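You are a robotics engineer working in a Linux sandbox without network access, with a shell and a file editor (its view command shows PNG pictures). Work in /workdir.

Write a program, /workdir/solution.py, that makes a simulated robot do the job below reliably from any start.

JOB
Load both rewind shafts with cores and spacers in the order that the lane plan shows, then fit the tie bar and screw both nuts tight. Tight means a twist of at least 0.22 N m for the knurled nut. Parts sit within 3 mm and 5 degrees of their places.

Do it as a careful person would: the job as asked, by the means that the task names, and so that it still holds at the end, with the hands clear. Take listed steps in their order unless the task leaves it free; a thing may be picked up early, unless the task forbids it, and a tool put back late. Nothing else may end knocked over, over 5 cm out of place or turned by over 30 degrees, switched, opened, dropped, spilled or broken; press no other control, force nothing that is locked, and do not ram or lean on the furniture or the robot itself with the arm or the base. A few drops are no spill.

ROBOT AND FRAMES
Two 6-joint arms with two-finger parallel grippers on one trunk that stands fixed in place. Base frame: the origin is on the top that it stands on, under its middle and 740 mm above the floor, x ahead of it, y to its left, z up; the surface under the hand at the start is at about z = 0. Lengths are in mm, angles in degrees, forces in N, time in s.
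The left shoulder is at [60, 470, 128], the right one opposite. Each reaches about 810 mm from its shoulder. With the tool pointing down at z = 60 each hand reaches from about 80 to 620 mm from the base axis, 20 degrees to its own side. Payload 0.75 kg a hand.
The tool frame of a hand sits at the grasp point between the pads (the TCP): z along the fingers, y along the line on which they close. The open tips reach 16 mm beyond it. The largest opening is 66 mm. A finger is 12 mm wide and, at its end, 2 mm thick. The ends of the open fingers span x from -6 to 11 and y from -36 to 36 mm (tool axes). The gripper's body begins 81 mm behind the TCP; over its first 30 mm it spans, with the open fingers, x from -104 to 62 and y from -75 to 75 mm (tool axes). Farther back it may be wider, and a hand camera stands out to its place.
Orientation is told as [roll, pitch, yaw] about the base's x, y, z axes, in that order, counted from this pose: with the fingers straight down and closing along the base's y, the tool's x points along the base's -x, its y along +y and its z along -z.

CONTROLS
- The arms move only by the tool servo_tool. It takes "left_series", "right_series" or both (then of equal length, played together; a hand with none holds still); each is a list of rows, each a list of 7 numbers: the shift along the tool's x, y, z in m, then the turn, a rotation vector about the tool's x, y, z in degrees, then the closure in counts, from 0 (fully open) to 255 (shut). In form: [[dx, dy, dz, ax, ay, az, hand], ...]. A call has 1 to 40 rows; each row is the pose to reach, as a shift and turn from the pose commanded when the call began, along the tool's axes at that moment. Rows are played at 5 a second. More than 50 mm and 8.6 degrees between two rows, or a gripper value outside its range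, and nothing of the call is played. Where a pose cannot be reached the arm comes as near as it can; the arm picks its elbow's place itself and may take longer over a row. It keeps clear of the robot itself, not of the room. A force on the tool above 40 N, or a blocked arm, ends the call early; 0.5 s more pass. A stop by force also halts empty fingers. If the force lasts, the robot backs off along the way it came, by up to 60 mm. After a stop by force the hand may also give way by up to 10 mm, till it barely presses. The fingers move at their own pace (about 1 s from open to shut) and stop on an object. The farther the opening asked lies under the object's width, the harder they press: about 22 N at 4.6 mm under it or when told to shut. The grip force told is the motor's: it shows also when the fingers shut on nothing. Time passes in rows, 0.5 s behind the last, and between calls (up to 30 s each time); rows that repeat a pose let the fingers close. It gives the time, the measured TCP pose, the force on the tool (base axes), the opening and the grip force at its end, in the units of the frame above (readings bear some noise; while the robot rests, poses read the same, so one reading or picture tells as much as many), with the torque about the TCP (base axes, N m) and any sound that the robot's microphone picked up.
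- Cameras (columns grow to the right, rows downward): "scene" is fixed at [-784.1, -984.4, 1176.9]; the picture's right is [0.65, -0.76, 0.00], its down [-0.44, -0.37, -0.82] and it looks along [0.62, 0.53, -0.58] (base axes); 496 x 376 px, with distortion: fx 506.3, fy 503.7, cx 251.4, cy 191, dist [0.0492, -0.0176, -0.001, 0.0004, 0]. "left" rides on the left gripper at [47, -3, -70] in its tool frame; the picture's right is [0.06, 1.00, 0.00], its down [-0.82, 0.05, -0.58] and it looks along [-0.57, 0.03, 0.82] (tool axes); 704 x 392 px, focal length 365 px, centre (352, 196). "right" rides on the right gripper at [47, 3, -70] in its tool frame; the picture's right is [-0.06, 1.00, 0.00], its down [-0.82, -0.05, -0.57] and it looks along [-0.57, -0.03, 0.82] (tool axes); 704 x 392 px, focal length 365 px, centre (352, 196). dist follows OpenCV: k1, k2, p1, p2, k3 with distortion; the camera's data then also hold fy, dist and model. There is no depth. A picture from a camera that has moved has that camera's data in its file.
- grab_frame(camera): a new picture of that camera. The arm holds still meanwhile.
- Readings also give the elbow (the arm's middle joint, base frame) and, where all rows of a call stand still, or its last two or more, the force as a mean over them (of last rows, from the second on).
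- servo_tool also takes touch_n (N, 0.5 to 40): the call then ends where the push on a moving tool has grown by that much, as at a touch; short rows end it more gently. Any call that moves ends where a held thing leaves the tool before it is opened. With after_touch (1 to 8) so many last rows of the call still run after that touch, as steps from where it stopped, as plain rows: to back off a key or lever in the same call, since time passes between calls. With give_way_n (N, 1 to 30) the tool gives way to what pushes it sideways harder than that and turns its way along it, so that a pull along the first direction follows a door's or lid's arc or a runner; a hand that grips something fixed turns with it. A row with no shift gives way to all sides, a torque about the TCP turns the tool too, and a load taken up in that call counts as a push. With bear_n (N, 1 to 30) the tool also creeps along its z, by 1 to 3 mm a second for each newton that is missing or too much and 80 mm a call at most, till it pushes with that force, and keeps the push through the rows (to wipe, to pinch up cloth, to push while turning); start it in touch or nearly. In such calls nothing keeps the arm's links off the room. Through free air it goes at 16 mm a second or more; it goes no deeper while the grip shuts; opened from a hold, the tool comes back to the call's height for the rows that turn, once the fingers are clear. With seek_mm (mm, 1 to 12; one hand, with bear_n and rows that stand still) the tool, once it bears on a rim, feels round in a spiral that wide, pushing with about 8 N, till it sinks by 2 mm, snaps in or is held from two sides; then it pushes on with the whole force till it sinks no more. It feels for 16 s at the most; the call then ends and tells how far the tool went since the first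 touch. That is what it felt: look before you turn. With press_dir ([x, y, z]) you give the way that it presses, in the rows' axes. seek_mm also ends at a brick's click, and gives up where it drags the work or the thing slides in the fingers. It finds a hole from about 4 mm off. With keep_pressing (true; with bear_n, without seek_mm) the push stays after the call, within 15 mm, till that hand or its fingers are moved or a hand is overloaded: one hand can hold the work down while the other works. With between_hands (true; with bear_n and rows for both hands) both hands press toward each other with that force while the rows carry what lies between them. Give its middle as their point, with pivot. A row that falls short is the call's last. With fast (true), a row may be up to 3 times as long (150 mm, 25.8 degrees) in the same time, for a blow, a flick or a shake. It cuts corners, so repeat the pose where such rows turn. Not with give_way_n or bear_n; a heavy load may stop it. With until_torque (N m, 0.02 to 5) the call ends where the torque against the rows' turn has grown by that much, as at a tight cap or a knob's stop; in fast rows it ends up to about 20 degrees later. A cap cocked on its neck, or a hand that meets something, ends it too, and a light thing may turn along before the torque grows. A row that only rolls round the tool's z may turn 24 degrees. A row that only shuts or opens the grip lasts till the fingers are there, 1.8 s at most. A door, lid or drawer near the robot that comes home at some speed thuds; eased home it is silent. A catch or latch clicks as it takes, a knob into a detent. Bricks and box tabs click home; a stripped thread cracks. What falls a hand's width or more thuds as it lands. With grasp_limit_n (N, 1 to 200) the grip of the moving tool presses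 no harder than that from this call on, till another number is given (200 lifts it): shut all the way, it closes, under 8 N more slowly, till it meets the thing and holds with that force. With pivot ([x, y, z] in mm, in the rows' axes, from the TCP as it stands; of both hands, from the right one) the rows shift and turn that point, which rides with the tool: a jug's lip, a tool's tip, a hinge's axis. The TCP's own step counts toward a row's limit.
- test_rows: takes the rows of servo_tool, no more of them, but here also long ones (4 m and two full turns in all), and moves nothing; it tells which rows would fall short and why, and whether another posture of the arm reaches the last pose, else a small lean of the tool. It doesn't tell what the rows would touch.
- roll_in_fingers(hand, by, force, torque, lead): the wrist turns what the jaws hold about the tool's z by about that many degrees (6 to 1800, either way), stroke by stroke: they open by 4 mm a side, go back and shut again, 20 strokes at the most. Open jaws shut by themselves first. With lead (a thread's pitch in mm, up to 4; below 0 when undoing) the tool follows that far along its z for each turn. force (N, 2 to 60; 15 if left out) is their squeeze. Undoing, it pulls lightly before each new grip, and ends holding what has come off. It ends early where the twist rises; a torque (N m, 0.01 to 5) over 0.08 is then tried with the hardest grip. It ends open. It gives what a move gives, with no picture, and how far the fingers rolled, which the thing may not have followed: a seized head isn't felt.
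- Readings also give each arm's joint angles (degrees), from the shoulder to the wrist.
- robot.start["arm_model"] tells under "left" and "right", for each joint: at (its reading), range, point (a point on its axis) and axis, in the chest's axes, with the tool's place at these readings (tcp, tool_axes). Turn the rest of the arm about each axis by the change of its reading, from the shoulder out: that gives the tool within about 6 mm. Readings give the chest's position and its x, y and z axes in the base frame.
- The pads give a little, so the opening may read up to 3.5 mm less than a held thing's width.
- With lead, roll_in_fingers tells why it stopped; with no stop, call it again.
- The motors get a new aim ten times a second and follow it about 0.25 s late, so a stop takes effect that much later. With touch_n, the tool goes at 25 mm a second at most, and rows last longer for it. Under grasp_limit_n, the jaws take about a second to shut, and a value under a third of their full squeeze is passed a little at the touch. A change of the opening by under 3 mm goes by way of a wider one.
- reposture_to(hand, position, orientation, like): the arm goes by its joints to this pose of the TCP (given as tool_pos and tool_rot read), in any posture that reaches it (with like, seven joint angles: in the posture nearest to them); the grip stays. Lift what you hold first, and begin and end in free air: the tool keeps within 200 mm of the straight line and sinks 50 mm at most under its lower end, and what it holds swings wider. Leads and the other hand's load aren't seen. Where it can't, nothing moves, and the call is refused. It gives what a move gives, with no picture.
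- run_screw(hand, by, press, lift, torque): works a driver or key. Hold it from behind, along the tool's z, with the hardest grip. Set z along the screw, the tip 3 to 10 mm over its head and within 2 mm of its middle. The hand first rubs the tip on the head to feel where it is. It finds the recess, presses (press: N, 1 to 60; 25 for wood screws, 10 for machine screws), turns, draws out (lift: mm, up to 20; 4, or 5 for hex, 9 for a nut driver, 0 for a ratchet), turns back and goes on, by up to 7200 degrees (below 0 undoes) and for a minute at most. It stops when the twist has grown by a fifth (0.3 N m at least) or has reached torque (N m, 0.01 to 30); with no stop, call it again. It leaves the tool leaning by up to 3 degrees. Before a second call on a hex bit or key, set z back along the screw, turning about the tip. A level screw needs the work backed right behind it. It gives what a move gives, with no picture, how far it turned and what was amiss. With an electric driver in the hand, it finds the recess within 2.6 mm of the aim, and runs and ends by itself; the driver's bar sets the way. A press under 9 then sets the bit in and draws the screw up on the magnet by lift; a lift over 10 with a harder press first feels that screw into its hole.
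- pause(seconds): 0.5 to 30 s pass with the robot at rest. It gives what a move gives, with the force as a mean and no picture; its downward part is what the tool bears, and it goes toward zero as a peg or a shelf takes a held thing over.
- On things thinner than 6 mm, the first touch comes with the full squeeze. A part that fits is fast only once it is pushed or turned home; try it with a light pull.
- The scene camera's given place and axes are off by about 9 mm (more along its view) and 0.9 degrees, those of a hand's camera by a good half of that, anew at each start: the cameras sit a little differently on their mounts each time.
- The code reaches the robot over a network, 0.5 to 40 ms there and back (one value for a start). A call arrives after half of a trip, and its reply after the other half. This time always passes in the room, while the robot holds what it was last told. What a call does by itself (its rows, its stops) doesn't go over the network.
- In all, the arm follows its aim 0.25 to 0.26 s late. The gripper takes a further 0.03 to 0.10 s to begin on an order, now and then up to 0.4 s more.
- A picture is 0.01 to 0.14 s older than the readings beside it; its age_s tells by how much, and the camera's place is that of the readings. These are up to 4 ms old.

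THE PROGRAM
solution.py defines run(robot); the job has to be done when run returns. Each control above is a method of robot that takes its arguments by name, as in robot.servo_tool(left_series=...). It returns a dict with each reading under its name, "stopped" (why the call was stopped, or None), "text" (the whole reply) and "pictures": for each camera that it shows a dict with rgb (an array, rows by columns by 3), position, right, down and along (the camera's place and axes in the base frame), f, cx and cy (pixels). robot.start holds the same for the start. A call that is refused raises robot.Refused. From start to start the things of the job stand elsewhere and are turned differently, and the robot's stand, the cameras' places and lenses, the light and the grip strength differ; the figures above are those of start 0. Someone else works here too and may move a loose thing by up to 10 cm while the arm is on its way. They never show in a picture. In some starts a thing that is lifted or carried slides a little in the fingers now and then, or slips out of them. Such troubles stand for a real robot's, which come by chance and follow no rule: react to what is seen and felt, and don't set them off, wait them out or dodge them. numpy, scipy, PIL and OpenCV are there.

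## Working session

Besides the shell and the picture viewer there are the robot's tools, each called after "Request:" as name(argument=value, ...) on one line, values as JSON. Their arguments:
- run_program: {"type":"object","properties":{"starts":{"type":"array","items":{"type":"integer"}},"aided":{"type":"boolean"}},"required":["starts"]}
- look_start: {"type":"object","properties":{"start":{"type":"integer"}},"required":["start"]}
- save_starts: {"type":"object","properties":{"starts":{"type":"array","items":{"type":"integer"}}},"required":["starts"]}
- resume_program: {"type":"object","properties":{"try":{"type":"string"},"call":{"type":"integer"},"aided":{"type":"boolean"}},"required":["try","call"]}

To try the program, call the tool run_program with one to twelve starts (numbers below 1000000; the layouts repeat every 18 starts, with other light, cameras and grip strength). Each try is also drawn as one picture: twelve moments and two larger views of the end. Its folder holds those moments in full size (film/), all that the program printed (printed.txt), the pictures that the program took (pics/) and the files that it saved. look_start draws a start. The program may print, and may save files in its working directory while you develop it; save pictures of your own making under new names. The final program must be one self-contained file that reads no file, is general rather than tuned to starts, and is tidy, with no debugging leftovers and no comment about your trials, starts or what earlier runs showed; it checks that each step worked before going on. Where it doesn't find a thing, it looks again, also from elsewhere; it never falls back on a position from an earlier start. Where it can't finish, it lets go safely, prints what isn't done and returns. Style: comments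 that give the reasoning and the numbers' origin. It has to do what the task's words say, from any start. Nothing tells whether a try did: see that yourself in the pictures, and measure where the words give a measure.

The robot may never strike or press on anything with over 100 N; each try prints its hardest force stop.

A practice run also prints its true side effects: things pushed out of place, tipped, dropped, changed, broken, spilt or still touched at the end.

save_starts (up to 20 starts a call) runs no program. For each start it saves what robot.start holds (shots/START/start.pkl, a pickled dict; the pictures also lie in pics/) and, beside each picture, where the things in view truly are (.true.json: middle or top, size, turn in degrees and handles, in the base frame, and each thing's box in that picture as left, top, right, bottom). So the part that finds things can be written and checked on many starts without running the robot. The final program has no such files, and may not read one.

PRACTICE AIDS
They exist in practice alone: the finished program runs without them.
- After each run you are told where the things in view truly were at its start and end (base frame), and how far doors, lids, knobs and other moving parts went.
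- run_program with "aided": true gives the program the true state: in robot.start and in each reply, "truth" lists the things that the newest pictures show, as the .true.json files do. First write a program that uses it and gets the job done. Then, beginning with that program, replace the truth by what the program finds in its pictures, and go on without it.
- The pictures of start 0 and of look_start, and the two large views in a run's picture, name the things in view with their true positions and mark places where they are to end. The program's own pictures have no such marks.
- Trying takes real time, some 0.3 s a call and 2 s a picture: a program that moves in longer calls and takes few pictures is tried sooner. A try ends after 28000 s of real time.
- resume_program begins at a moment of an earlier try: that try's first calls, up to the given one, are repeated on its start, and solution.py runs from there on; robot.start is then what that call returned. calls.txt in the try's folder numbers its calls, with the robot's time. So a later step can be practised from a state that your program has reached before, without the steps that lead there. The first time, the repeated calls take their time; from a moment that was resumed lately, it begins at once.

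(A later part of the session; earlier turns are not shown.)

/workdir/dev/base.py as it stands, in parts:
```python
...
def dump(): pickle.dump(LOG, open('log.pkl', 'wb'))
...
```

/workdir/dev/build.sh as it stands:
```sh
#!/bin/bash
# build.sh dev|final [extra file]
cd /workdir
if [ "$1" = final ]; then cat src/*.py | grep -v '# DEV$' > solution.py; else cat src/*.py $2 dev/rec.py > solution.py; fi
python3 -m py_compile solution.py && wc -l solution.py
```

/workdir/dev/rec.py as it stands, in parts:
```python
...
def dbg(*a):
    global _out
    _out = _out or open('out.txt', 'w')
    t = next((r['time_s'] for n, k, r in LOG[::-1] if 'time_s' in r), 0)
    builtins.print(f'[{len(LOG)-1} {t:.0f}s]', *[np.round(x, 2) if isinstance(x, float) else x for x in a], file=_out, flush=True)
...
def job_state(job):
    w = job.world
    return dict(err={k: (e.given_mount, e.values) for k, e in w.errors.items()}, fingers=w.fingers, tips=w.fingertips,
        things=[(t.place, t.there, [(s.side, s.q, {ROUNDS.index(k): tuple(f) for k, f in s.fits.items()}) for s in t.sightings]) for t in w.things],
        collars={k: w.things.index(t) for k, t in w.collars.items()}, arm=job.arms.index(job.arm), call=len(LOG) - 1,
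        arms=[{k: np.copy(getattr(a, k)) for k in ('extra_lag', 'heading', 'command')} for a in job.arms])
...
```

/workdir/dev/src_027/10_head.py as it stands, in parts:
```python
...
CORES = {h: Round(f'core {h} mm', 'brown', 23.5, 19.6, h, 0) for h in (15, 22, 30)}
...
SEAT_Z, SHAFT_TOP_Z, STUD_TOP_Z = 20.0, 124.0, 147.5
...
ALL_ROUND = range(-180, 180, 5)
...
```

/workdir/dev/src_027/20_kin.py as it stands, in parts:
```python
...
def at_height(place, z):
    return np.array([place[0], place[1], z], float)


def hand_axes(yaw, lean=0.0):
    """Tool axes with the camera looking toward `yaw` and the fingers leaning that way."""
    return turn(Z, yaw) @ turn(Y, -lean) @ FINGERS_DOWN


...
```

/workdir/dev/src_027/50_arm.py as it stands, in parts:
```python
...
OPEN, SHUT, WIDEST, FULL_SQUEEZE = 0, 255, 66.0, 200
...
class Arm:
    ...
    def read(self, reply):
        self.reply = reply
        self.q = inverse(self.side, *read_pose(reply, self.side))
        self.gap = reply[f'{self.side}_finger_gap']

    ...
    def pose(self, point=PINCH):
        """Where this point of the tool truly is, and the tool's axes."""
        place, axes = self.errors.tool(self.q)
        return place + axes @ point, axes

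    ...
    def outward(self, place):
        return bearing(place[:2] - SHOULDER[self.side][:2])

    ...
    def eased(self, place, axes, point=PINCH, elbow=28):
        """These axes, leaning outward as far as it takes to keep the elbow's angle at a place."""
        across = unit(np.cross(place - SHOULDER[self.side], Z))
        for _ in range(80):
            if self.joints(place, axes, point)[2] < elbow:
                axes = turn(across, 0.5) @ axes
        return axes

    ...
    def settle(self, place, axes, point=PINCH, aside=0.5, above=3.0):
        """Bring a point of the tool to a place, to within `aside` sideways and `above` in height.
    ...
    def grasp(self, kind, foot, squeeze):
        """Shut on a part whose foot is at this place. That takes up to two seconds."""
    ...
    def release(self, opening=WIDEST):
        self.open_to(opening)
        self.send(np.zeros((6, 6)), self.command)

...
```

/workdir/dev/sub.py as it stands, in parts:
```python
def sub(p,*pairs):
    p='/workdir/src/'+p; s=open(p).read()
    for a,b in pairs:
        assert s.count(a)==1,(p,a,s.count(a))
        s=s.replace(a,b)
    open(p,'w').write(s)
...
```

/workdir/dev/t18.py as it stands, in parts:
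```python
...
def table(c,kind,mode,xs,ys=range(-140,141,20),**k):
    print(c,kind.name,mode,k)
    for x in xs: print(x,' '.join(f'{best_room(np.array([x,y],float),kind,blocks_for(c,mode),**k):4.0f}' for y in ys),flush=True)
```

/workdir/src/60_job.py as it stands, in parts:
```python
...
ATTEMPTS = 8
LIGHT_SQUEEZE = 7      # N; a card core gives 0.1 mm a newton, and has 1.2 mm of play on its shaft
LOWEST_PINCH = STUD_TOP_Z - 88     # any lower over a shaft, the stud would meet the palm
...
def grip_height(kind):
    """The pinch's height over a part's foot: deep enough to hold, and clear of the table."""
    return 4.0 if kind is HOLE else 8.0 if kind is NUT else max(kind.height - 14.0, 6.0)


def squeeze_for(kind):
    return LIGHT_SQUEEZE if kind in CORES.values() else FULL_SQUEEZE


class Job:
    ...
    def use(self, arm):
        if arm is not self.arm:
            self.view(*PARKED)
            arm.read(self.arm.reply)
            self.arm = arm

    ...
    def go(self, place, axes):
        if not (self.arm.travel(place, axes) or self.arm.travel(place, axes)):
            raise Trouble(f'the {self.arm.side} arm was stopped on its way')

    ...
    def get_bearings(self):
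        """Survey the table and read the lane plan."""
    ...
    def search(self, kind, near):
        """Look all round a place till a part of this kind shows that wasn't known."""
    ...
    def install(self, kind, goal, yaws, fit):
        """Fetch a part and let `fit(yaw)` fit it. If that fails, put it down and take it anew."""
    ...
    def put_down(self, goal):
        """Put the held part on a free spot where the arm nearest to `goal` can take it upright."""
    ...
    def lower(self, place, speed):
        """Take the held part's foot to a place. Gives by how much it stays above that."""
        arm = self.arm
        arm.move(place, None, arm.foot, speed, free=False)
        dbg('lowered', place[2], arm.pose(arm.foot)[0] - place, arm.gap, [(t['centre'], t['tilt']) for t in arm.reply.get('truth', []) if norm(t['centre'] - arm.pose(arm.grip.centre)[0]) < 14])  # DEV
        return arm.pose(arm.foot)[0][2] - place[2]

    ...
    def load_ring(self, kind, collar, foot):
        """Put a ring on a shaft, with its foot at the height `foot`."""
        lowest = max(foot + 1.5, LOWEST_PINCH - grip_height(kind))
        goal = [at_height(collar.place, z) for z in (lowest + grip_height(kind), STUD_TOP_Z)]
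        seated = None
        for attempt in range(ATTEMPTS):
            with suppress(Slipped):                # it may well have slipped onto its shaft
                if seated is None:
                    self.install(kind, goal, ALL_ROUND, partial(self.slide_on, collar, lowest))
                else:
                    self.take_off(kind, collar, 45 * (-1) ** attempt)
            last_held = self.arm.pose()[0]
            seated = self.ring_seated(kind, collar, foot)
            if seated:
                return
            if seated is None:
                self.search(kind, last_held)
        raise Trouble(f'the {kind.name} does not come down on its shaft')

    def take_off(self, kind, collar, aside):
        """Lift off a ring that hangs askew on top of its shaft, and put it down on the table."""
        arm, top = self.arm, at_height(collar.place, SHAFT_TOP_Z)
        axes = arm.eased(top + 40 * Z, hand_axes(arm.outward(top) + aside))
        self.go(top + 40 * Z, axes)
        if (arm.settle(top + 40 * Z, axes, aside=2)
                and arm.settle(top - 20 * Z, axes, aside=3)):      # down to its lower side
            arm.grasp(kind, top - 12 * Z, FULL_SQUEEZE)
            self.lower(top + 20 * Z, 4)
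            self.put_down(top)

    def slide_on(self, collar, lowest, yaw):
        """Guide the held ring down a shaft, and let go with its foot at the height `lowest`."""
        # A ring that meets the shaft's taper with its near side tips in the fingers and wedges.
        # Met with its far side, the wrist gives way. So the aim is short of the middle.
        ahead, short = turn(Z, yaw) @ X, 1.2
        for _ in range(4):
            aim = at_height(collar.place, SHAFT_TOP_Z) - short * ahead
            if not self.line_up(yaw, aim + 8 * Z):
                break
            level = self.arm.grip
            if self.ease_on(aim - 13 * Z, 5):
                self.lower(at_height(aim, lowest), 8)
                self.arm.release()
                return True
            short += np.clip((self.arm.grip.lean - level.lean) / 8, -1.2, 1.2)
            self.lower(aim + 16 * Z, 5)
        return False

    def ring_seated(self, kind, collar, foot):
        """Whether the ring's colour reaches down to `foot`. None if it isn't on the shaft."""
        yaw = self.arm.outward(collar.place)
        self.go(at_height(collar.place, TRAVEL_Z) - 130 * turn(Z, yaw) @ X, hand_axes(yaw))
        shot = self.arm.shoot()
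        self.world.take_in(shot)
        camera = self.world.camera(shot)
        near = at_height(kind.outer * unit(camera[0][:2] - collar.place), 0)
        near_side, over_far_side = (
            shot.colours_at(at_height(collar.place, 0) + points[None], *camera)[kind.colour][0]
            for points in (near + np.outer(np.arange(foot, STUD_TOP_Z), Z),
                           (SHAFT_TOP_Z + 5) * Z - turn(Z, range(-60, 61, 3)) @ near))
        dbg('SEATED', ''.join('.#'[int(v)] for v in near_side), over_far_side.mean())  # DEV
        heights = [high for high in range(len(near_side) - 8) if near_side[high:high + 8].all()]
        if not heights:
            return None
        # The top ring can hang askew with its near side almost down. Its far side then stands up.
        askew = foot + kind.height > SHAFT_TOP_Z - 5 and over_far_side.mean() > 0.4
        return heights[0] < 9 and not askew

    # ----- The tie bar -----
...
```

Request:
resume_program(try="028_start103", call=74, aided=true)

```text
start 103: the program crashed; ended at 135 s after 0 calls; force stops 0; side effects: none; picture: runs/032_start103/film.png
truly, at the start (base frame, mm): narrow core middle [446.0, -36.0, 8.0], turned -126.0 degrees; narrow spacer middle [214.0, -166.0, 8.0], turned 124.0 degrees; medium spacer middle [361.0, -370.0, 11.0], turned -123.0 degrees; medium core middle [215.0, 291.0, 11.0], turned -13.0 degrees; narrow core middle [293.0, 278.0, 8.0], turned 105.0 degrees; narrow spacer middle [59.0, -203.0, 8.0], turned -175.0 degrees; wide spacer middle [369.0, -237.0, 15.0], turned 96.0 degrees; wide core middle [434.0, 103.0, 15.0], turned 159.0 degrees; medium core middle [445.0, -190.0, 11.0], turned -31.0 degrees; medium spacer middle [422.0, 262.0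, 11.0], turned 161.0 degrees; tie bar middle [137.0, 55.0, 6.0], turned -119.0 degrees; knurled nut middle [355.0, -149.0, 9.0], turned 37.0 degrees; leaflet middle [609.0, 255.0, 133.0], turned -93.0 degrees; lane plan middle [602.0, -186.0, 133.0], turned -90.0 degrees
truly, at the end (base frame, mm): narrow core middle [446.0, -36.0, 8.0], turned -126.0 degrees; narrow spacer middle [214.0, -166.0, 8.0], turned 124.0 degrees; medium spacer middle [361.0, -370.0, 11.0], turned -123.0 degrees; medium core middle [215.0, 291.0, 11.0], turned -13.0 degrees; narrow core middle [314.0, 88.0, 66.0], turned 84.0 degrees; narrow spacer middle [59.0, -203.0, 8.0], turned -175.0 degrees; wide spacer middle [369.0, -237.0, 15.0], turned 96.0 degrees; wide core middle [434.0, 103.0, 15.0], turned 159.0 degrees; medium core middle [445.0, -190.0, 11.0], turned -31.0 degrees; medium spacer middle [422.0, 262.0, 11.0], turned 161.0 degrees; tie bar middle [137.0, 55.0, 6.0], turned -119.0 degrees; knurled nut middle [355.0, -149.0, 9.0], turned 37.0 degrees; leaflet middle [609.0, 255.0, 133.0], turned -93.0 degrees
Traceback (most recent call last):
  File "solution.py", line 1521, in run
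    try: _run(Rec(robot))
         ~~~~^^^^^^^^^^^^
  File "solution.py", line 1493, in run
    job = Job(robot)
  File "solution.py", line 1028, in __init__
    self.world = World(robot.start)
                 ~~~~~^^^^^^^^^^^^^
  File "solution.py", line 504, in __init__
    picture = start['pictures'][side]
              ~~~~~~~~~~~~~~~~~^^^^^^
KeyError: 'left'
```

```bash
cd /workdir && cat dev/resume.py; cat dev/slides.py | head -40
```

```text
#!/usr/bin/env python3
"""resume.py state.pkl body.py -> builds solution.py whose run() restores the state and runs the body (def body(job))"""
import sys, pickle, base64, zlib, os
raw=open(sys.argv[1],'rb').read()
open('/workdir/dev/_extra.py','w').write(open(sys.argv[2]).read()+f'''
def run(robot):
    import base64, zlib
    S = pickle.loads(zlib.decompress(base64.b64decode({base64.b64encode(zlib.compress(raw))!r})))
    fake = dict(position=np.zeros(3), right=X, down=Y, along=Z)
    robot.start = dict(robot.start, pictures={{side: fake for side in SIDES}})
    job = Job(robot); restore(job, S); body(job)
''')
os.system('/workdir/dev/build.sh dev dev/_extra.py'); print('call', pickle.loads(raw)['call'])
import sys,re,glob,numpy as np
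np.set_printoptions(precision=1,suppress=True)
for f in sys.argv[1:]:
    prev=''
    for l in open(f):
        if 'settle' in l: continue
        if '] held' in l:
            b,a=[np.array(x.split(),float) for x in re.findall(r'\[([^\]]*)\]',l)[1:3]]
            d=a-b
            if (abs(d[0])>1.3 or abs(d[2])>2 or abs(d[3])>3) and abs(d[0])<5 and abs(b[0])<8: print(f[5:-8],l.split('[')[1],d,l.split()[-2:],prev.split()[2])
        if '] bar [' in l:
            d=np.array(re.findall(r'\[([^\]]*)\]',l)[1].split(),float)
            if abs(d).max()>1.5: print(f[5:-8],l.strip(),prev.split()[2])
        prev=l
```

Request:
save_starts(starts=[103])

```text
shots/103: start.pkl, pics/000_scene.true.json, pics/000_right.true.json, pics/000_left.true.json
```

```bash
cd /workdir && python3 - <<'E'
import pickle, numpy as np
s=pickle.load(open('shots/103/start.pkl','rb'))
d={k:list(map(float,s[k])) for k in ('left_tool_pos','left_tool_rot','right_tool_pos','right_tool_rot')}
d['pictures']={c:{k:list(map(float,s['pictures'][c][k])) for k in ('position','right','down','along')} for c in ('left','right')}
open('dev/e1.py','w').write(f'''

_W = World
def World(start): return _W({d!r})
def run(robot):
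    job = Job(robot)
    job.arm = job.arms[0]
    job.get_bearings()
    job.use(job.arms[0])
    dbg(job.ring_seated(CORES[15], job.world.collars['A'], SEAT_Z))
    pickle.dump(job_state(job), open('state0.pkl', 'wb'))
''')
E
dev/build.sh dev dev/e1.py
```

```text
1541 solution.py
```

Request:
resume_program(try="028_start103", call=74, aided=true)

```text
start 103: the program ran to its end; ended at 226 s after 54 calls; force stops 0; side effects: none; picture: runs/034_start103/film.png
truly, at the start (base frame, mm): narrow core middle [446.0, -36.0, 8.0], turned -126.0 degrees; narrow spacer middle [214.0, -166.0, 8.0], turned 124.0 degrees; medium spacer middle [361.0, -370.0, 11.0], turned -123.0 degrees; medium core middle [215.0, 291.0, 11.0], turned -13.0 degrees; narrow core middle [293.0, 278.0, 8.0], turned 105.0 degrees; narrow spacer middle [59.0, -203.0, 8.0], turned -175.0 degrees; wide spacer middle [369.0, -237.0, 15.0], turned 96.0 degrees; wide core middle [434.0, 103.0, 15.0], turned 159.0 degrees; medium core middle [445.0, -190.0, 11.0], turned -31.0 degrees; medium spacer middle [422.0, 262.0, 11.0], turned 161.0 degrees; tie bar middle [137.0, 55.0, 6.0], turned -119.0 degrees; knurled nut middle [355.0, -149.0, 9.0], turned 37.0 degrees; leaflet middle [609.0, 255.0, 133.0], turned -93.0 degrees; lane plan middle [602.0, -186.0, 133.0], turned -90.0 degrees
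truly, at the end (base frame, mm): narrow core middle [446.0, -36.0, 8.0], turned -126.0 degrees; narrow spacer middle [214.0, -166.0, 8.0], turned 124.0 degrees; medium spacer middle [361.0, -370.0, 11.0], turned -123.0 degrees; medium core middle [215.0, 291.0, 11.0], turned -13.0 degrees; narrow core middle [314.0, 88.0, 66.0], turned 84.0 degrees; narrow spacer middle [59.0, -203.0, 8.0], turned -175.0 degrees; wide spacer middle [369.0, -237.0, 15.0], turned 96.0 degrees; wide core middle [434.0, 103.0, 15.0], turned 159.0 degrees; medium core middle [445.0, -190.0, 11.0], turned -31.0 degrees; medium spacer middle [422.0, 262.0, 11.0], turned 161.0 degrees; tie bar middle [137.0, 55.0, 6.0], turned -119.0 degrees; knurled nut middle [355.0, -149.0, 9.0], turned 37.0 degrees; leaflet middle [609.0, 255.0, 133.0], turned -93.0 degrees
```

```bash
cd /workdir && tail -5 runs/033_start103/out.txt | cut -c1-200; python3 - <<'E'
import re,glob,collections
# tilt at release for each ring in the recorded runs
C=collections.defaultdict(list)
for f in sorted(glob.glob('/workdir/runs/02[0-7]*/out.txt')):
    step=None; last=None
    for l in open(f):
        if 'STEP' in l: step=l.split('STEP')[1].strip()
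        if 'lowered' in l: last=l
        if 'SEATED' in l and last:
            m=re.search(r'lowered ([\d.]+) \[([^\]]*)\].*\], (\d+)\)\]',last)
            if m: C[step[:12]].append((int(m[3]),float(m[2].split()[2])))
            last=None
for k,v in C.items(): print(k, sorted(collections.Counter(t for t,_ in v).items()), [x for x in v if x[0]>=4 or x[1]>1.5])
E
```

```text
core 15 mm o [(0, 27), (1, 31), (2, 11), (3, 12), (15, 1), (20, 1), (21, 2), (22, 1), (24, 1), (25, 1), (31, 2)] [(1, 4.0), (1, 6.44), (0, 2.22), (0, 1.99), (0, 2.33), (1, 5.01), (0, 2.89), (0, 5.14), (0, 3.57), (1, 3.83), (0, 1.55), (1, 3.54), (1, 1.94), (22, 8.27), (1, 1.65), (21, 8.97), (15, 9.65), (24, 10.73), (0, 2.64), (3, 3.72), (20, 11.17), (1, 2.95), (31, 2.77), (2, 2.88), (3, 4.32), (25, 1.49), (0, 1.69), (31, 0.75), (3, 4.49), (21, 0.33), (1, 3.39), (1, 3.97), (1, 5.0), (3, 4.17), (3, 3.34), (1, 2.23), (3, 3.46), (0, 2.02), (2, 3.46), (1, 2.08), (2, 2.98), (3, 4.16), (0, 1.61), (2, 2.89), (0, 1.71), (1, 1.92), (1, 2.44), (2, 1.92), (1, 2.88), (2, 3.19), (2, 4.11), (1, 2.08), (3, 1.73), (3, 2.35), (3, 3.98), (3, 5.15), (1, 1.79)]
spacer 15 mm [(0, 36), (1, 30), (2, 10), (3, 1), (17, 2), (22, 2), (24, 1), (28, 2), (30, 1), (31, 1)] [(0, 3.13), (0, 2.64), (1, 2.13), (0, 2.48), (0, 1.55), (1, 4.71), (1, 1.78), (0, 2.82), (0, 4.36), (17, 10.11), (22, 10.66), (22, 12.09), (28, 11.35), (3, 3.91), (24, 7.25), (2, 1.77), (31, 0.61), (28, -1.84), (2, 4.47), (30, -1.12), (17, 0.09), (1, 1.8), (1, 2.36), (1, 1.97), (0, 1.79), (0, 1.65), (0, 2.74), (1, 3.33), (0, 2.11), (1, 1.69), (1, 2.59), (1, 3.56), (2, 3.1), (2, 3.28), (0, 2.0), (1, 2.31), (0, 1.88), (1, 3.59)]
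spacer 22 mm [(0, 36), (1, 34), (2, 5), (3, 2), (13, 1), (19, 2), (20, 1), (22, 1), (23, 2), (24, 1)] [(1, 6.89), (1, 2.74), (1, 3.42), (0, 3.63), (1, 3.31), (1, 1.63), (0, 3.23), (1, 2.01), (1, 3.15), (1, 1.76), (13, 6.5), (19, 7.78), (23, 10.4), (23, 7.58), (1, 3.11), (20, 0.1), (24, 0.37), (19, 0.75), (1, 2.05), (22, 3.16), (1, 1.9), (1, 2.13), (1, 3.52), (1, 2.66), (1, 3.71), (2, 4.29), (0, 1.96), (1, 2.26), (3, 6.71), (0, 2.13), (0, 2.82), (1, 1.77), (1, 3.59)]
core 22 mm o [(0, 31), (1, 28), (2, 10), (3, 3), (5, 1), (6, 1), (7, 1), (14, 1), (16, 1), (18, 1), (19, 2), (20, 1), (25, 1), (29, 1)] [(0, 3.95), (1, 1.78), (0, 4.39), (1, 3.76), (0, 2.73), (0, 3.58), (0, 1.91), (0, 3.09), (1, 3.84), (0, 2.38), (0, 1.98), (0, 2.31), (1, 3.6), (0, 1.75), (20, 11.01), (14, 11.78), (16, 10.25), (1, 2.56), (29, -0.21), (7, 2.51), (18, -0.42), (1, 2.37), (25, 0.55), (19, 0.13), (1, 2.26), (2, 5.9), (19, 0.61), (6, 0.73), (0, 3.52), (0, 2.06), (3, 4.24), (5, 0.13), (2, 2.38), (2, 2.92), (2, 1.91), (1, 1.72), (1, 2.97), (1, 2.66), (1, 1.98), (2, 1.54), (0, 1.99), (2, 4.75), (2, 2.19)]
spacer 30 mm [(0, 9), (1, 16), (2, 12), (8, 1), (20, 1)] [(1, 2.57), (2, 4.98), (0, 2.33), (1, 1.71), (1, 1.6), (1, 2.29), (8, 12.13), (0, 3.57), (20, 10.71), (2, 8.17), (2, 3.46), (2, 2.18), (1, 1.6), (2, 3.75), (1, 1.78), (2, 3.34), (2, 4.78), (2, 4.79), (2, 6.24), (2, 2.37), (1, 2.57), (2, 2.81), (0, 2.94)]
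core 30 mm o [(0, 7), (1, 20), (2, 13), (18, 1), (24, 2), (25, 1), (26, 1)] [(1, 2.33), (1, 4.55), (1, 1.73), (1, 2.19), (18, 6.57), (24, 8.97), (25, 4.22), (2, 1.81), (2, 2.26), (24, 1.0), (1, 2.21), (26, 1.15), (2, 4.65), (1, 5.65), (2, 4.55), (2, 14.95), (0, 2.93), (2, 9.2), (2, 3.16), (1, 1.6), (2, 18.39), (1, 1.68), (2, 4.73), (1, 4.37), (1, 2.19)]tail: cannot open 'runs/033_start103/out.txt' for reading: No such file or directory
```

```bash
cd /workdir && tail -4 runs/034_start103/out.txt | cut -c1-200; tail -2 runs/034_start103/calls.txt; cat > dev/b4.py <<'E'

def core(job):
    r = job.robot.grab_frame(camera='left')
    dbg('CORE', [(t['centre'], t['tilt']) for t in r['truth'] if 'core' in t['name'] and t['centre'][2] > 20], job.arm.gap)
def body(job):
    arm, collar, kind = job.arm, job.world.collars['A'], CORES[15]
    aside = 45
    foot = at_height(collar.place, 58)
    axes = hand_axes(arm.outward(foot) + aside)
    job.go(at_height(foot, 164), axes)
    dbg(arm.settle(at_height(foot, 164), axes, aside=2), arm.settle(foot + 7 * Z, axes, aside=2))
    core(job)
    arm.grasp(kind, foot, LIGHT_SQUEEZE)
    core(job)
    job.lower(foot + 8 * Z, 4)
    core(job)
    arm.release()
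    core(job)
E
python3 dev/resume.py runs/034_start103/state0.pkl dev/b4.py
```

```text
[51 219s] B blue 21.82
[54 226s] SEATED ........................................###################..................................................................... 0.24
[54 226s] False
[54 226s] real 55.27 cpu 12.04
127 226.1 s servo_tool
128 226.1 s grab_frame
1555 solution.py
call 54
```

Request:
resume_program(try="034_start103", call=127, aided=true)

```text
start 103: the program ran to its end; ended at 241 s after 10 calls; force stops 0; side effects: none; picture: runs/035_start103/film.png
truly, at the start (base frame, mm): narrow core middle [446.0, -36.0, 8.0], turned -126.0 degrees; narrow spacer middle [214.0, -166.0, 8.0], turned 124.0 degrees; medium spacer middle [361.0, -370.0, 11.0], turned -123.0 degrees; medium core middle [215.0, 291.0, 11.0], turned -13.0 degrees; narrow core middle [293.0, 278.0, 8.0], turned 105.0 degrees; narrow spacer middle [59.0, -203.0, 8.0], turned -175.0 degrees; wide spacer middle [369.0, -237.0, 15.0], turned 96.0 degrees; wide core middle [434.0, 103.0, 15.0], turned 159.0 degrees; medium core middle [445.0, -190.0, 11.0], turned -31.0 degrees; medium spacer middle [422.0, 262.0, 11.0], turned 161.0 degrees; tie bar middle [137.0, 55.0, 6.0], turned -119.0 degrees; knurled nut middle [355.0, -149.0, 9.0], turned 37.0 degrees; leaflet middle [609.0, 255.0, 133.0], turned -93.0 degrees; lane plan middle [602.0, -186.0, 133.0], turned -90.0 degrees
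truly, at the end (base frame, mm): narrow core middle [446.0, -36.0, 8.0], turned -126.0 degrees; narrow spacer middle [214.0, -166.0, 8.0], turned 124.0 degrees; medium spacer middle [361.0, -370.0, 11.0], turned -123.0 degrees; medium core middle [215.0, 291.0, 11.0], turned -13.0 degrees; narrow core middle [314.0, 88.0, 28.0], turned 83.0 degrees; narrow spacer middle [59.0, -203.0, 8.0], turned -175.0 degrees; wide spacer middle [369.0, -237.0, 15.0], turned 96.0 degrees; medium core middle [445.0, -190.0, 11.0], turned -31.0 degrees; medium spacer middle [422.0, 262.0, 11.0], turned 161.0 degrees; tie bar middle [137.0, 55.0, 6.0], turned -119.0 degrees; knurled nut middle [355.0, -149.0, 9.0], turned 37.0 degrees; leaflet middle [609.0, 255.0, 133.0], turned -93.0 degrees; lane plan middle [602.0, -186.0, 133.0], turned -90.0 degrees
```

```bash
cd /workdir && cat $(ls -d runs/* | tail -1)/out.txt | cut -c1-200
```

```text
[2 230s]   settle 0 [-0.07 -1.84  0.38 -0.21 -0.15  0.43] [-0.15 -0.99  0.89  0.01 -0.67  0.62] 73.0
[2 230s]   settle 0 [-0.07 -1.84 99.38 -0.21 -0.15  0.43] [-0.15 -0.99  0.89  0.01 -0.67  0.62] 73.0
[3 233s]   settle 1 [-0.07 -1.32  0.15  0.07  0.13 -0.43] [-0.11 -0.83  0.61  0.05 -0.48  0.39] 86.0
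[3 233s] True True
[4 233s] CORE [([314.0, 88.0, 66.0], 4)] 65.9
[5 236s] gripped 45.6 7.9 [ 3.3   0.14 12.26]
[6 236s] CORE [([314.0, 88.0, 63.0], 0)] 45.6
[7 239s] lowered 66.0 [-0.19  0.37 -1.  ] 45.6 [([314.0, 88.0, 70.0], 0)]
[8 239s] CORE [([314.0, 88.0, 70.0], 0)] 45.6
[10 241s] CORE [([314.0, 88.0, 28.0], 0)] 65.7
[10 241s] real 8.68 cpu 0.17
```

```bash
cd /workdir && cat > solution.py <<'E'
import numpy as np
def run(robot):
    def core():
        r=robot.grab_frame(camera='left')
        print([(t['centre'],t['tilt']) for t in r['truth'] if 'core' in t['name'] and t['centre'][2]>20])
    for k in range(8):
        r=robot.servo_tool(left_series=[[0,0,-0.002,0,0,0,255]]*2)
        print(r['left_tool_pos'], r['left_tool_rot'], r['left_force']); core()
    r=robot.servo_tool(left_series=[[0,0,0,0,0,0,0]]*6); core()
E
```

```text
(no output)
```

Request:
resume_program(try="028_start103", call=72, aided=true)

```text
start 103: the program ran to its end; ended at 140 s after 18 calls; force stops 0; side effects: none; picture: runs/036_start103/film.png
truly, at the start (base frame, mm): narrow core middle [446.0, -36.0, 8.0], turned -126.0 degrees; narrow spacer middle [214.0, -166.0, 8.0], turned 124.0 degrees; medium spacer middle [361.0, -370.0, 11.0], turned -123.0 degrees; medium core middle [215.0, 291.0, 11.0], turned -13.0 degrees; narrow core middle [293.0, 278.0, 8.0], turned 105.0 degrees; narrow spacer middle [59.0, -203.0, 8.0], turned -175.0 degrees; wide spacer middle [369.0, -237.0, 15.0], turned 96.0 degrees; wide core middle [434.0, 103.0, 15.0], turned 159.0 degrees; medium core middle [445.0, -190.0, 11.0], turned -31.0 degrees; medium spacer middle [422.0, 262.0, 11.0], turned 161.0 degrees; tie bar middle [137.0, 55.0, 6.0], turned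 -119.0 degrees; knurled nut middle [355.0, -149.0, 9.0], turned 37.0 degrees; leaflet middle [609.0, 255.0, 133.0], turned -93.0 degrees; lane plan middle [602.0, -186.0, 133.0], turned -90.0 degrees
truly, at the end (base frame, mm): narrow core middle [446.0, -36.0, 8.0], turned -126.0 degrees; narrow spacer middle [214.0, -166.0, 8.0], turned 124.0 degrees; medium spacer middle [361.0, -370.0, 11.0], turned -123.0 degrees; medium core middle [215.0, 291.0, 11.0], turned -13.0 degrees; narrow core middle [314.0, 88.0, 28.0], turned 86.0 degrees; narrow spacer middle [59.0, -203.0, 8.0], turned -175.0 degrees; wide spacer middle [369.0, -237.0, 15.0], turned 96.0 degrees; wide core middle [434.0, 103.0, 15.0], turned 159.0 degrees; medium core middle [445.0, -190.0, 11.0], turned -31.0 degrees; tie bar middle [137.0, 55.0, 6.0], turned -119.0 degrees; knurled nut middle [355.0, -149.0, 9.0], turned 37.0 degrees; leaflet middle [609.0, 255.0, 133.0], turned -93.0 degrees; lane plan middle [602.0, -186.0, 133.0], turned -90.0 degrees
[311.0, 82.2, 81.0] [-4.6, -2.5, -54.8] [3.9, -6.0, 4.1]
[([314.0, 88.0, 66.0], 4)]
[311.0, 82.2, 80.9] [-4.6, -2.5, -54.8] [3.4, -4.4, 2.4]
[([314.0, 88.0, 66.0], 4)]
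[310.6, 83.0, 81.2] [-4.6, -2.3, -54.8] [0.5, 0.0, 0.5]
[([314.0, 88.0, 66.0], 2)]
[310.1, 83.3, 81.3] [-4.6, -2.1, -54.9] [0.6, -0.7, -1.0]
[([314.0, 88.0, 67.0], 0)]
[309.7, 84.7, 81.8] [-4.7, -1.7, -54.9] [-0.5, 0.9, -4.3]
[([314.0, 88.0, 67.0], 0)]
[309.5, 84.9, 82.2] [-4.7, -1.5, -54.9] [-0.5, 1.3, -4.7]
[([314.0, 88.0, 67.0], 1)]
[309.0, 85.2, 83.2] [-4.7, -1.2, -54.9] [0.3, 1.0, -4.7]
[([314.0, 88.0, 68.0], 1)]
[309.1, 85.3, 84.2] [-4.7, -1.1, -54.9] [-0.5, 1.2, -7.5]
[([314.0, 88.0, 69.0], 1)]
[([314.0, 88.0, 28.0], 0)]
```

```bash
cd /workdir && grep -h -B1 "HIGH False" runs/02*/out.txt | cut -c1-260 | head -60; grep -h "HIGH [0-9]" runs/02*/out.txt | awk '$4>8' | cut -c1-220 | head -30
```

```text
[68 119s] SEATED ...............................................................................................#########################........ 0.0
[68 119s] HIGH False [('narrow core', [369.0, 93.0, 119.0], 36)]
--
[336 603s] SEATED ..................................#######################................... 0.46
[336 603s] HIGH False [('wide core', [362.0, -35.0, 126.0], 23)]
--
[342 615s] SEATED ...................................##########################............... 0.49
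[342 615s] HIGH False [('wide core', [365.0, -35.0, 125.0], 24)]
--
[396 712s] SEATED ...###################........................ 0.44
[396 712s] HIGH False [('medium core', [363.0, 95.0, 122.0], 29)]
--
[463 832s] SEATED ...#############################.............. 0.68
[463 832s] HIGH False [('medium spacer', [363.0, -35.0, 123.0], 29)]
--
[469 843s] SEATED ....###########################............... 0.59
[469 843s] HIGH False [('medium spacer', [365.0, -35.0, 123.0], 29)]
--
[68 119s] SEATED ...................................................................................................##########################... 0.0
[68 119s] HIGH False [('narrow core', [369.0, -10.0, 120.0], 30)]
--
[127 229s] SEATED ......................................................................................############################.............. 0.27
[127 229s] HIGH False [('narrow spacer', [358.0, -128.0, 119.0], 32)]
--
[200 354s] SEATED .........#............................................................#####################.####................. 0.46
[200 354s] HIGH False [('medium core', [363.0, -135.0, 123.0], 30)]
--
[266 475s] SEATED ................................................###############.#######.................... 0.0
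[266 475s] HIGH False [('narrow core', [359.0, -14.0, 120.0], 32)]
--
[378 674s] SEATED ..........................#################### 0.54
[378 674s] HIGH False [('medium core', [364.0, -18.0, 123.0], 27)]
--
[456 816s] SEATED .....................######################### 0.66
[456 816s] HIGH False [('medium spacer', [369.0, -128.0, 122.0], 25)]
--
[94 165s] SEATED .....................................................................................................########################### 0.17
[94 165s] HIGH False [('narrow spacer', [360.0, 27.0, 119.0], 32)]
--
[161 291s] SEATED ........#.................................................................##########################............. 0.51
[161 291s] HIGH False [('medium core', [359.0, 21.0, 122.0], 23)]
--
[216 385s] SEATED .......................................................................#################### 0.0
[216 385s] HIGH False [('narrow core', [370.0, 138.0, 119.0], 32)]
--
[99 176s] SEATED ..........................................................................................................###################### 0.17
[99 176s] HIGH False [('narrow spacer', [361.0, -72.0, 119.0], 36)]
--
[163 287s] SEATED ...............................................................................################################## 0.63
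[163 287s] HIGH False [('medium spacer', [369.0, 41.0, 122.0], 25)]
--
[294 517s] SEATED ...................................................########################................ 0.0
[294 517s] HIGH False [('narrow spacer', [362.0, -78.0, 119.0], 17)]
--
[370 650s] SEATED .................................########################................... 0.66
[370 650s] HIGH False [('wide core', [358.0, -74.0, 126.0], 24)]
--
[376 662s] SEATED ...................................#############################............ 0.54
[376 662s] HIGH False [('wide core', [357.0, -77.0, 125.0], 25)]
--
[71 126s] HIGH 106 [('narrow core', [320.0, 88.0, 119.0], 33)]
[78 144s] HIGH 106 [('narrow core', [320.0, 88.0, 119.0], 33)]
[86 160s] HIGH 107 [('narrow core', [320.0, 88.0, 119.0], 33)]
[93 179s] HIGH 107 [('narrow core', [320.0, 88.0, 119.0], 33)]
[101 196s] HIGH 107 [('narrow core', [320.0, 88.0, 119.0], 33)]
[109 215s] HIGH 108 [('narrow core', [321.0, 88.0, 120.0], 34)]
[116 230s] HIGH 108 [('narrow core', [320.0, 87.0, 120.0], 31)]
[123 249s] HIGH 107 [('narrow core', [320.0, 87.0, 119.0], 33)]
[68 121s] HIGH 85 [('narrow core', [314.0, 94.0, 119.0], 32)]
[75 136s] HIGH 85 [('narrow core', [314.0, 94.0, 119.0], 31)]
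[82 154s] HIGH 85 [('narrow core', [314.0, 94.0, 119.0], 32)]
[89 170s] HIGH 85 [('narrow core', [314.0, 94.0, 119.0], 31)]
[96 188s] HIGH 85 [('narrow core', [314.0, 94.0, 119.0], 32)]
[103 204s] HIGH 85 [('narrow core', [314.0, 94.0, 119.0], 31)]
[110 222s] HIGH 85 [('narrow core', [314.0, 94.0, 119.0], 32)]
[117 237s] HIGH 85 [('narrow core', [314.0, 94.0, 119.0], 32)]
[68 122s] HIGH 107 [('narrow core', [370.0, 88.0, 119.0], 32)]
[77 144s] HIGH 108 [('narrow core', [370.0, 88.0, 119.0], 33)]
[84 159s] HIGH 108 [('narrow core', [370.0, 88.0, 119.0], 33)]
[91 177s] HIGH 108 [('narrow core', [370.0, 88.0, 119.0], 33)]
[99 194s] HIGH 108 [('narrow core', [370.0, 88.0, 119.0], 33)]
[107 214s] HIGH 108 [('narrow core', [370.0, 88.0, 119.0], 33)]
[115 231s] HIGH 108 [('narrow core', [370.0, 88.0, 119.0], 33)]
[123 251s] HIGH 107 [('narrow core', [370.0, 88.0, 119.0], 33)]
[69 122s] HIGH 100 [('narrow core', [312.0, 84.0, 119.0], 24)]
[137 245s] HIGH 90 [('narrow spacer', [316.0, -30.0, 119.0], 17)]
[198 354s] HIGH 71 [('medium spacer', [311.0, 90.0, 122.0], 19)]
[250 444s] HIGH 88 [('medium core', [318.0, -26.0, 122.0], 20)]
[306 542s] HIGH 57 [('narrow core', [317.0, 89.0, 119.0], 22)]
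[376 664s] HIGH 59 [('narrow spacer', [311.0, -26.0, 119.0], 23)]
```

```bash
cd /workdir && python3 - <<'E'
exec(open('dev/sub.py').read())
sub('60_job.py',
("""        seated = None
        for attempt in range(ATTEMPTS):
            with suppress(Slipped):                # it may well have slipped onto its shaft
                if seated is None:
                    self.install(kind, goal, ALL_ROUND, partial(self.slide_on, collar, lowest))
                else:
                    self.take_off(kind, collar, 45 * (-1) ** attempt)
            last_held = self.arm.pose()[0]
            seated = self.ring_seated(kind, collar, foot)
            if seated:
                return
            if seated is None:
                self.search(kind, last_held)
""","""        height = None
        for attempt in range(ATTEMPTS):
            with suppress(Slipped):                # it may well have slipped onto its shaft
                if height is None:
                    self.install(kind, goal, ALL_ROUND, partial(self.slide_on, collar, lowest))
                else:
                    self.free_ring(kind, at_height(collar.place, height), 45 * (-1) ** attempt)
            last_held = self.arm.pose()[0]
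            height = self.ring_height(kind, collar, foot)
            if height is None:
                self.search(kind, last_held)
            elif height < foot + 9:
                return
"""),
('''    def take_off(self, kind, collar, aside):
        """Lift off a ring that hangs askew on top of its shaft, and put it down on the table."""
        arm, top = self.arm, at_height(collar.place, SHAFT_TOP_Z)
        axes = arm.eased(top + 40 * Z, hand_axes(arm.outward(top) + aside))
        self.go(top + 40 * Z, axes)
        if (arm.settle(top + 40 * Z, axes, aside=2)
                and arm.settle(top - 20 * Z, axes, aside=3)):      # down to its lower side
            arm.grasp(kind, top - 12 * Z, FULL_SQUEEZE)
            self.lower(top + 20 * Z, 4)
            self.put_down(top)
''','''    def free_ring(self, kind, place, aside):
        """Grip a ring that hangs on its shaft from another side, which levels it."""
        arm, top = self.arm, at_height(place, SHAFT_TOP_Z)
        on_top = place[2] > SHAFT_TOP_Z - 24       # askew there, its lower side is 20 mm down
        pinch = SHAFT_TOP_Z - 20 if on_top else max(place[2] + grip_height(kind), LOWEST_PINCH)
        axes = arm.eased(top + 40 * Z, hand_axes(arm.outward(top) + aside))
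        self.go(top + 40 * Z, axes)
        if not (arm.settle(top + 40 * Z, axes, aside=2)
                and arm.settle(at_height(place, pinch), axes, aside=3)):
            return
        if on_top:                                 # not yet over the shaft, so take it anew
            arm.grasp(kind, top - 12 * Z, FULL_SQUEEZE)
            self.lower(top + 20 * Z, 4)
            self.put_down(top)
        else:
            arm.grasp(kind, place, squeeze_for(kind))
            self.let_slide()
'''),
("""                self.lower(at_height(aim, lowest), 8)
                self.arm.release()
""","""                self.lower(at_height(aim, lowest), 8)
                self.let_slide()
"""),
('''    def ring_seated(self, kind, collar, foot):
        """Whether the ring's colour reaches down to `foot`. None if it isn't on the shaft."""
''','''    def let_slide(self):
        """Let go of a ring on its shaft. A push down can wedge it, so end with a slight lift."""
        self.lower(self.arm.pose(self.arm.foot)[0] + Z, 3)
        self.arm.release()

    def ring_height(self, kind, collar, foot):
        """How far down toward `foot` the ring's colour reaches. None if it isn't on the shaft."""
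'''),
("""        askew = foot + kind.height > SHAFT_TOP_Z - 5 and over_far_side.mean() > 0.4
        return heights[0] < 9 and not askew
""","""        askew = foot + kind.height > SHAFT_TOP_Z - 5 and over_far_side.mean() > 0.4
        return SHAFT_TOP_Z if askew else foot + heights[0]
"""))
E
python3 dev/lint.py
cat > dev/b4.py <<'E'

def body(job):
    arm, collar, kind = job.arm, job.world.collars['A'], CORES[15]
    h = job.ring_height(kind, collar, SEAT_Z); dbg(h)
    job.free_ring(kind, at_height(collar.place, h), -45)
    h = job.ring_height(kind, collar, SEAT_Z); dbg(h)
E
python3 dev/resume.py runs/034_start103/state0.pkl dev/b4.py
```

```text
unknown attrs {'SPREAD'}
unknown names set()
unused ['run', '_', '__init__']
long []
1555 solution.py
call 54
```

Request:
resume_program(try="034_start103", call=127, aided=true)

```text
start 103: the program ran to its end; ended at 246 s after 10 calls; force stops 0; side effects: none; picture: runs/037_start103/film.png
truly, at the start (base frame, mm): narrow core middle [446.0, -36.0, 8.0], turned -126.0 degrees; narrow spacer middle [214.0, -166.0, 8.0], turned 124.0 degrees; medium spacer middle [361.0, -370.0, 11.0], turned -123.0 degrees; medium core middle [215.0, 291.0, 11.0], turned -13.0 degrees; narrow core middle [293.0, 278.0, 8.0], turned 105.0 degrees; narrow spacer middle [59.0, -203.0, 8.0], turned -175.0 degrees; wide spacer middle [369.0, -237.0, 15.0], turned 96.0 degrees; wide core middle [434.0, 103.0, 15.0], turned 159.0 degrees; medium core middle [445.0, -190.0, 11.0], turned -31.0 degrees; medium spacer middle [422.0, 262.0, 11.0], turned 161.0 degrees; tie bar middle [137.0, 55.0, 6.0], turned -119.0 degrees; knurled nut middle [355.0, -149.0, 9.0], turned 37.0 degrees; leaflet middle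 [609.0, 255.0, 133.0], turned -93.0 degrees; lane plan middle [602.0, -186.0, 133.0], turned -90.0 degrees
truly, at the end (base frame, mm): narrow core middle [446.0, -36.0, 8.0], turned -126.0 degrees; narrow spacer middle [214.0, -166.0, 8.0], turned 124.0 degrees; medium spacer middle [361.0, -370.0, 11.0], turned -123.0 degrees; medium core middle [215.0, 291.0, 11.0], turned -13.0 degrees; narrow core middle [314.0, 88.0, 28.0], turned 82.0 degrees; narrow spacer middle [59.0, -203.0, 8.0], turned -175.0 degrees; wide spacer middle [369.0, -237.0, 15.0], turned 96.0 degrees; wide core middle [434.0, 103.0, 15.0], turned 159.0 degrees; medium core middle [445.0, -190.0, 11.0], turned -31.0 degrees; medium spacer middle [422.0, 262.0, 11.0], turned 161.0 degrees; tie bar middle [137.0, 55.0, 6.0], turned -119.0 degrees; knurled nut middle [355.0, -149.0, 9.0], turned 37.0 degrees; leaflet middle [609.0, 255.0, 133.0], turned -93.0 degrees
```

```bash
cd /workdir && cat $(ls -d runs/* | tail -1)/out.txt | cut -c1-200; dev/build.sh dev
```

```text
[2 227s] SEATED ........................................##################...................................................................... 0.29
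[2 227s] 60.0
[4 232s]   settle 0 [ 0.88 -0.73  0.79 -0.2  -0.15 -0.24] [-0.05 -1.02  0.82 -0.   -0.66  0.38] 73.0
[4 232s]   settle 0 [ 0.88 -0.73 98.79 -0.2  -0.15 -0.24] [-0.05 -1.02  0.82 -0.   -0.66  0.38] 73.0
[5 235s]   settle 1 [ 0.33 -0.39  0.29  0.13  0.04 -0.18] [-0.04 -0.92  0.63 -0.03 -0.5   0.29] 86.0
[6 238s] gripped 45.6 7.8 [ 3.25  0.28 10.59]
[7 240s] lowered 61.0 [ 0.05 -0.17  0.73] 45.6 [([314.0, 88.0, 68.0], 1)]
[10 246s] SEATED ....##################.......................................................................................................... 0.32
[10 246s] 24.0
[10 246s] real 10.13 cpu 1.1
1542 solution.py
```

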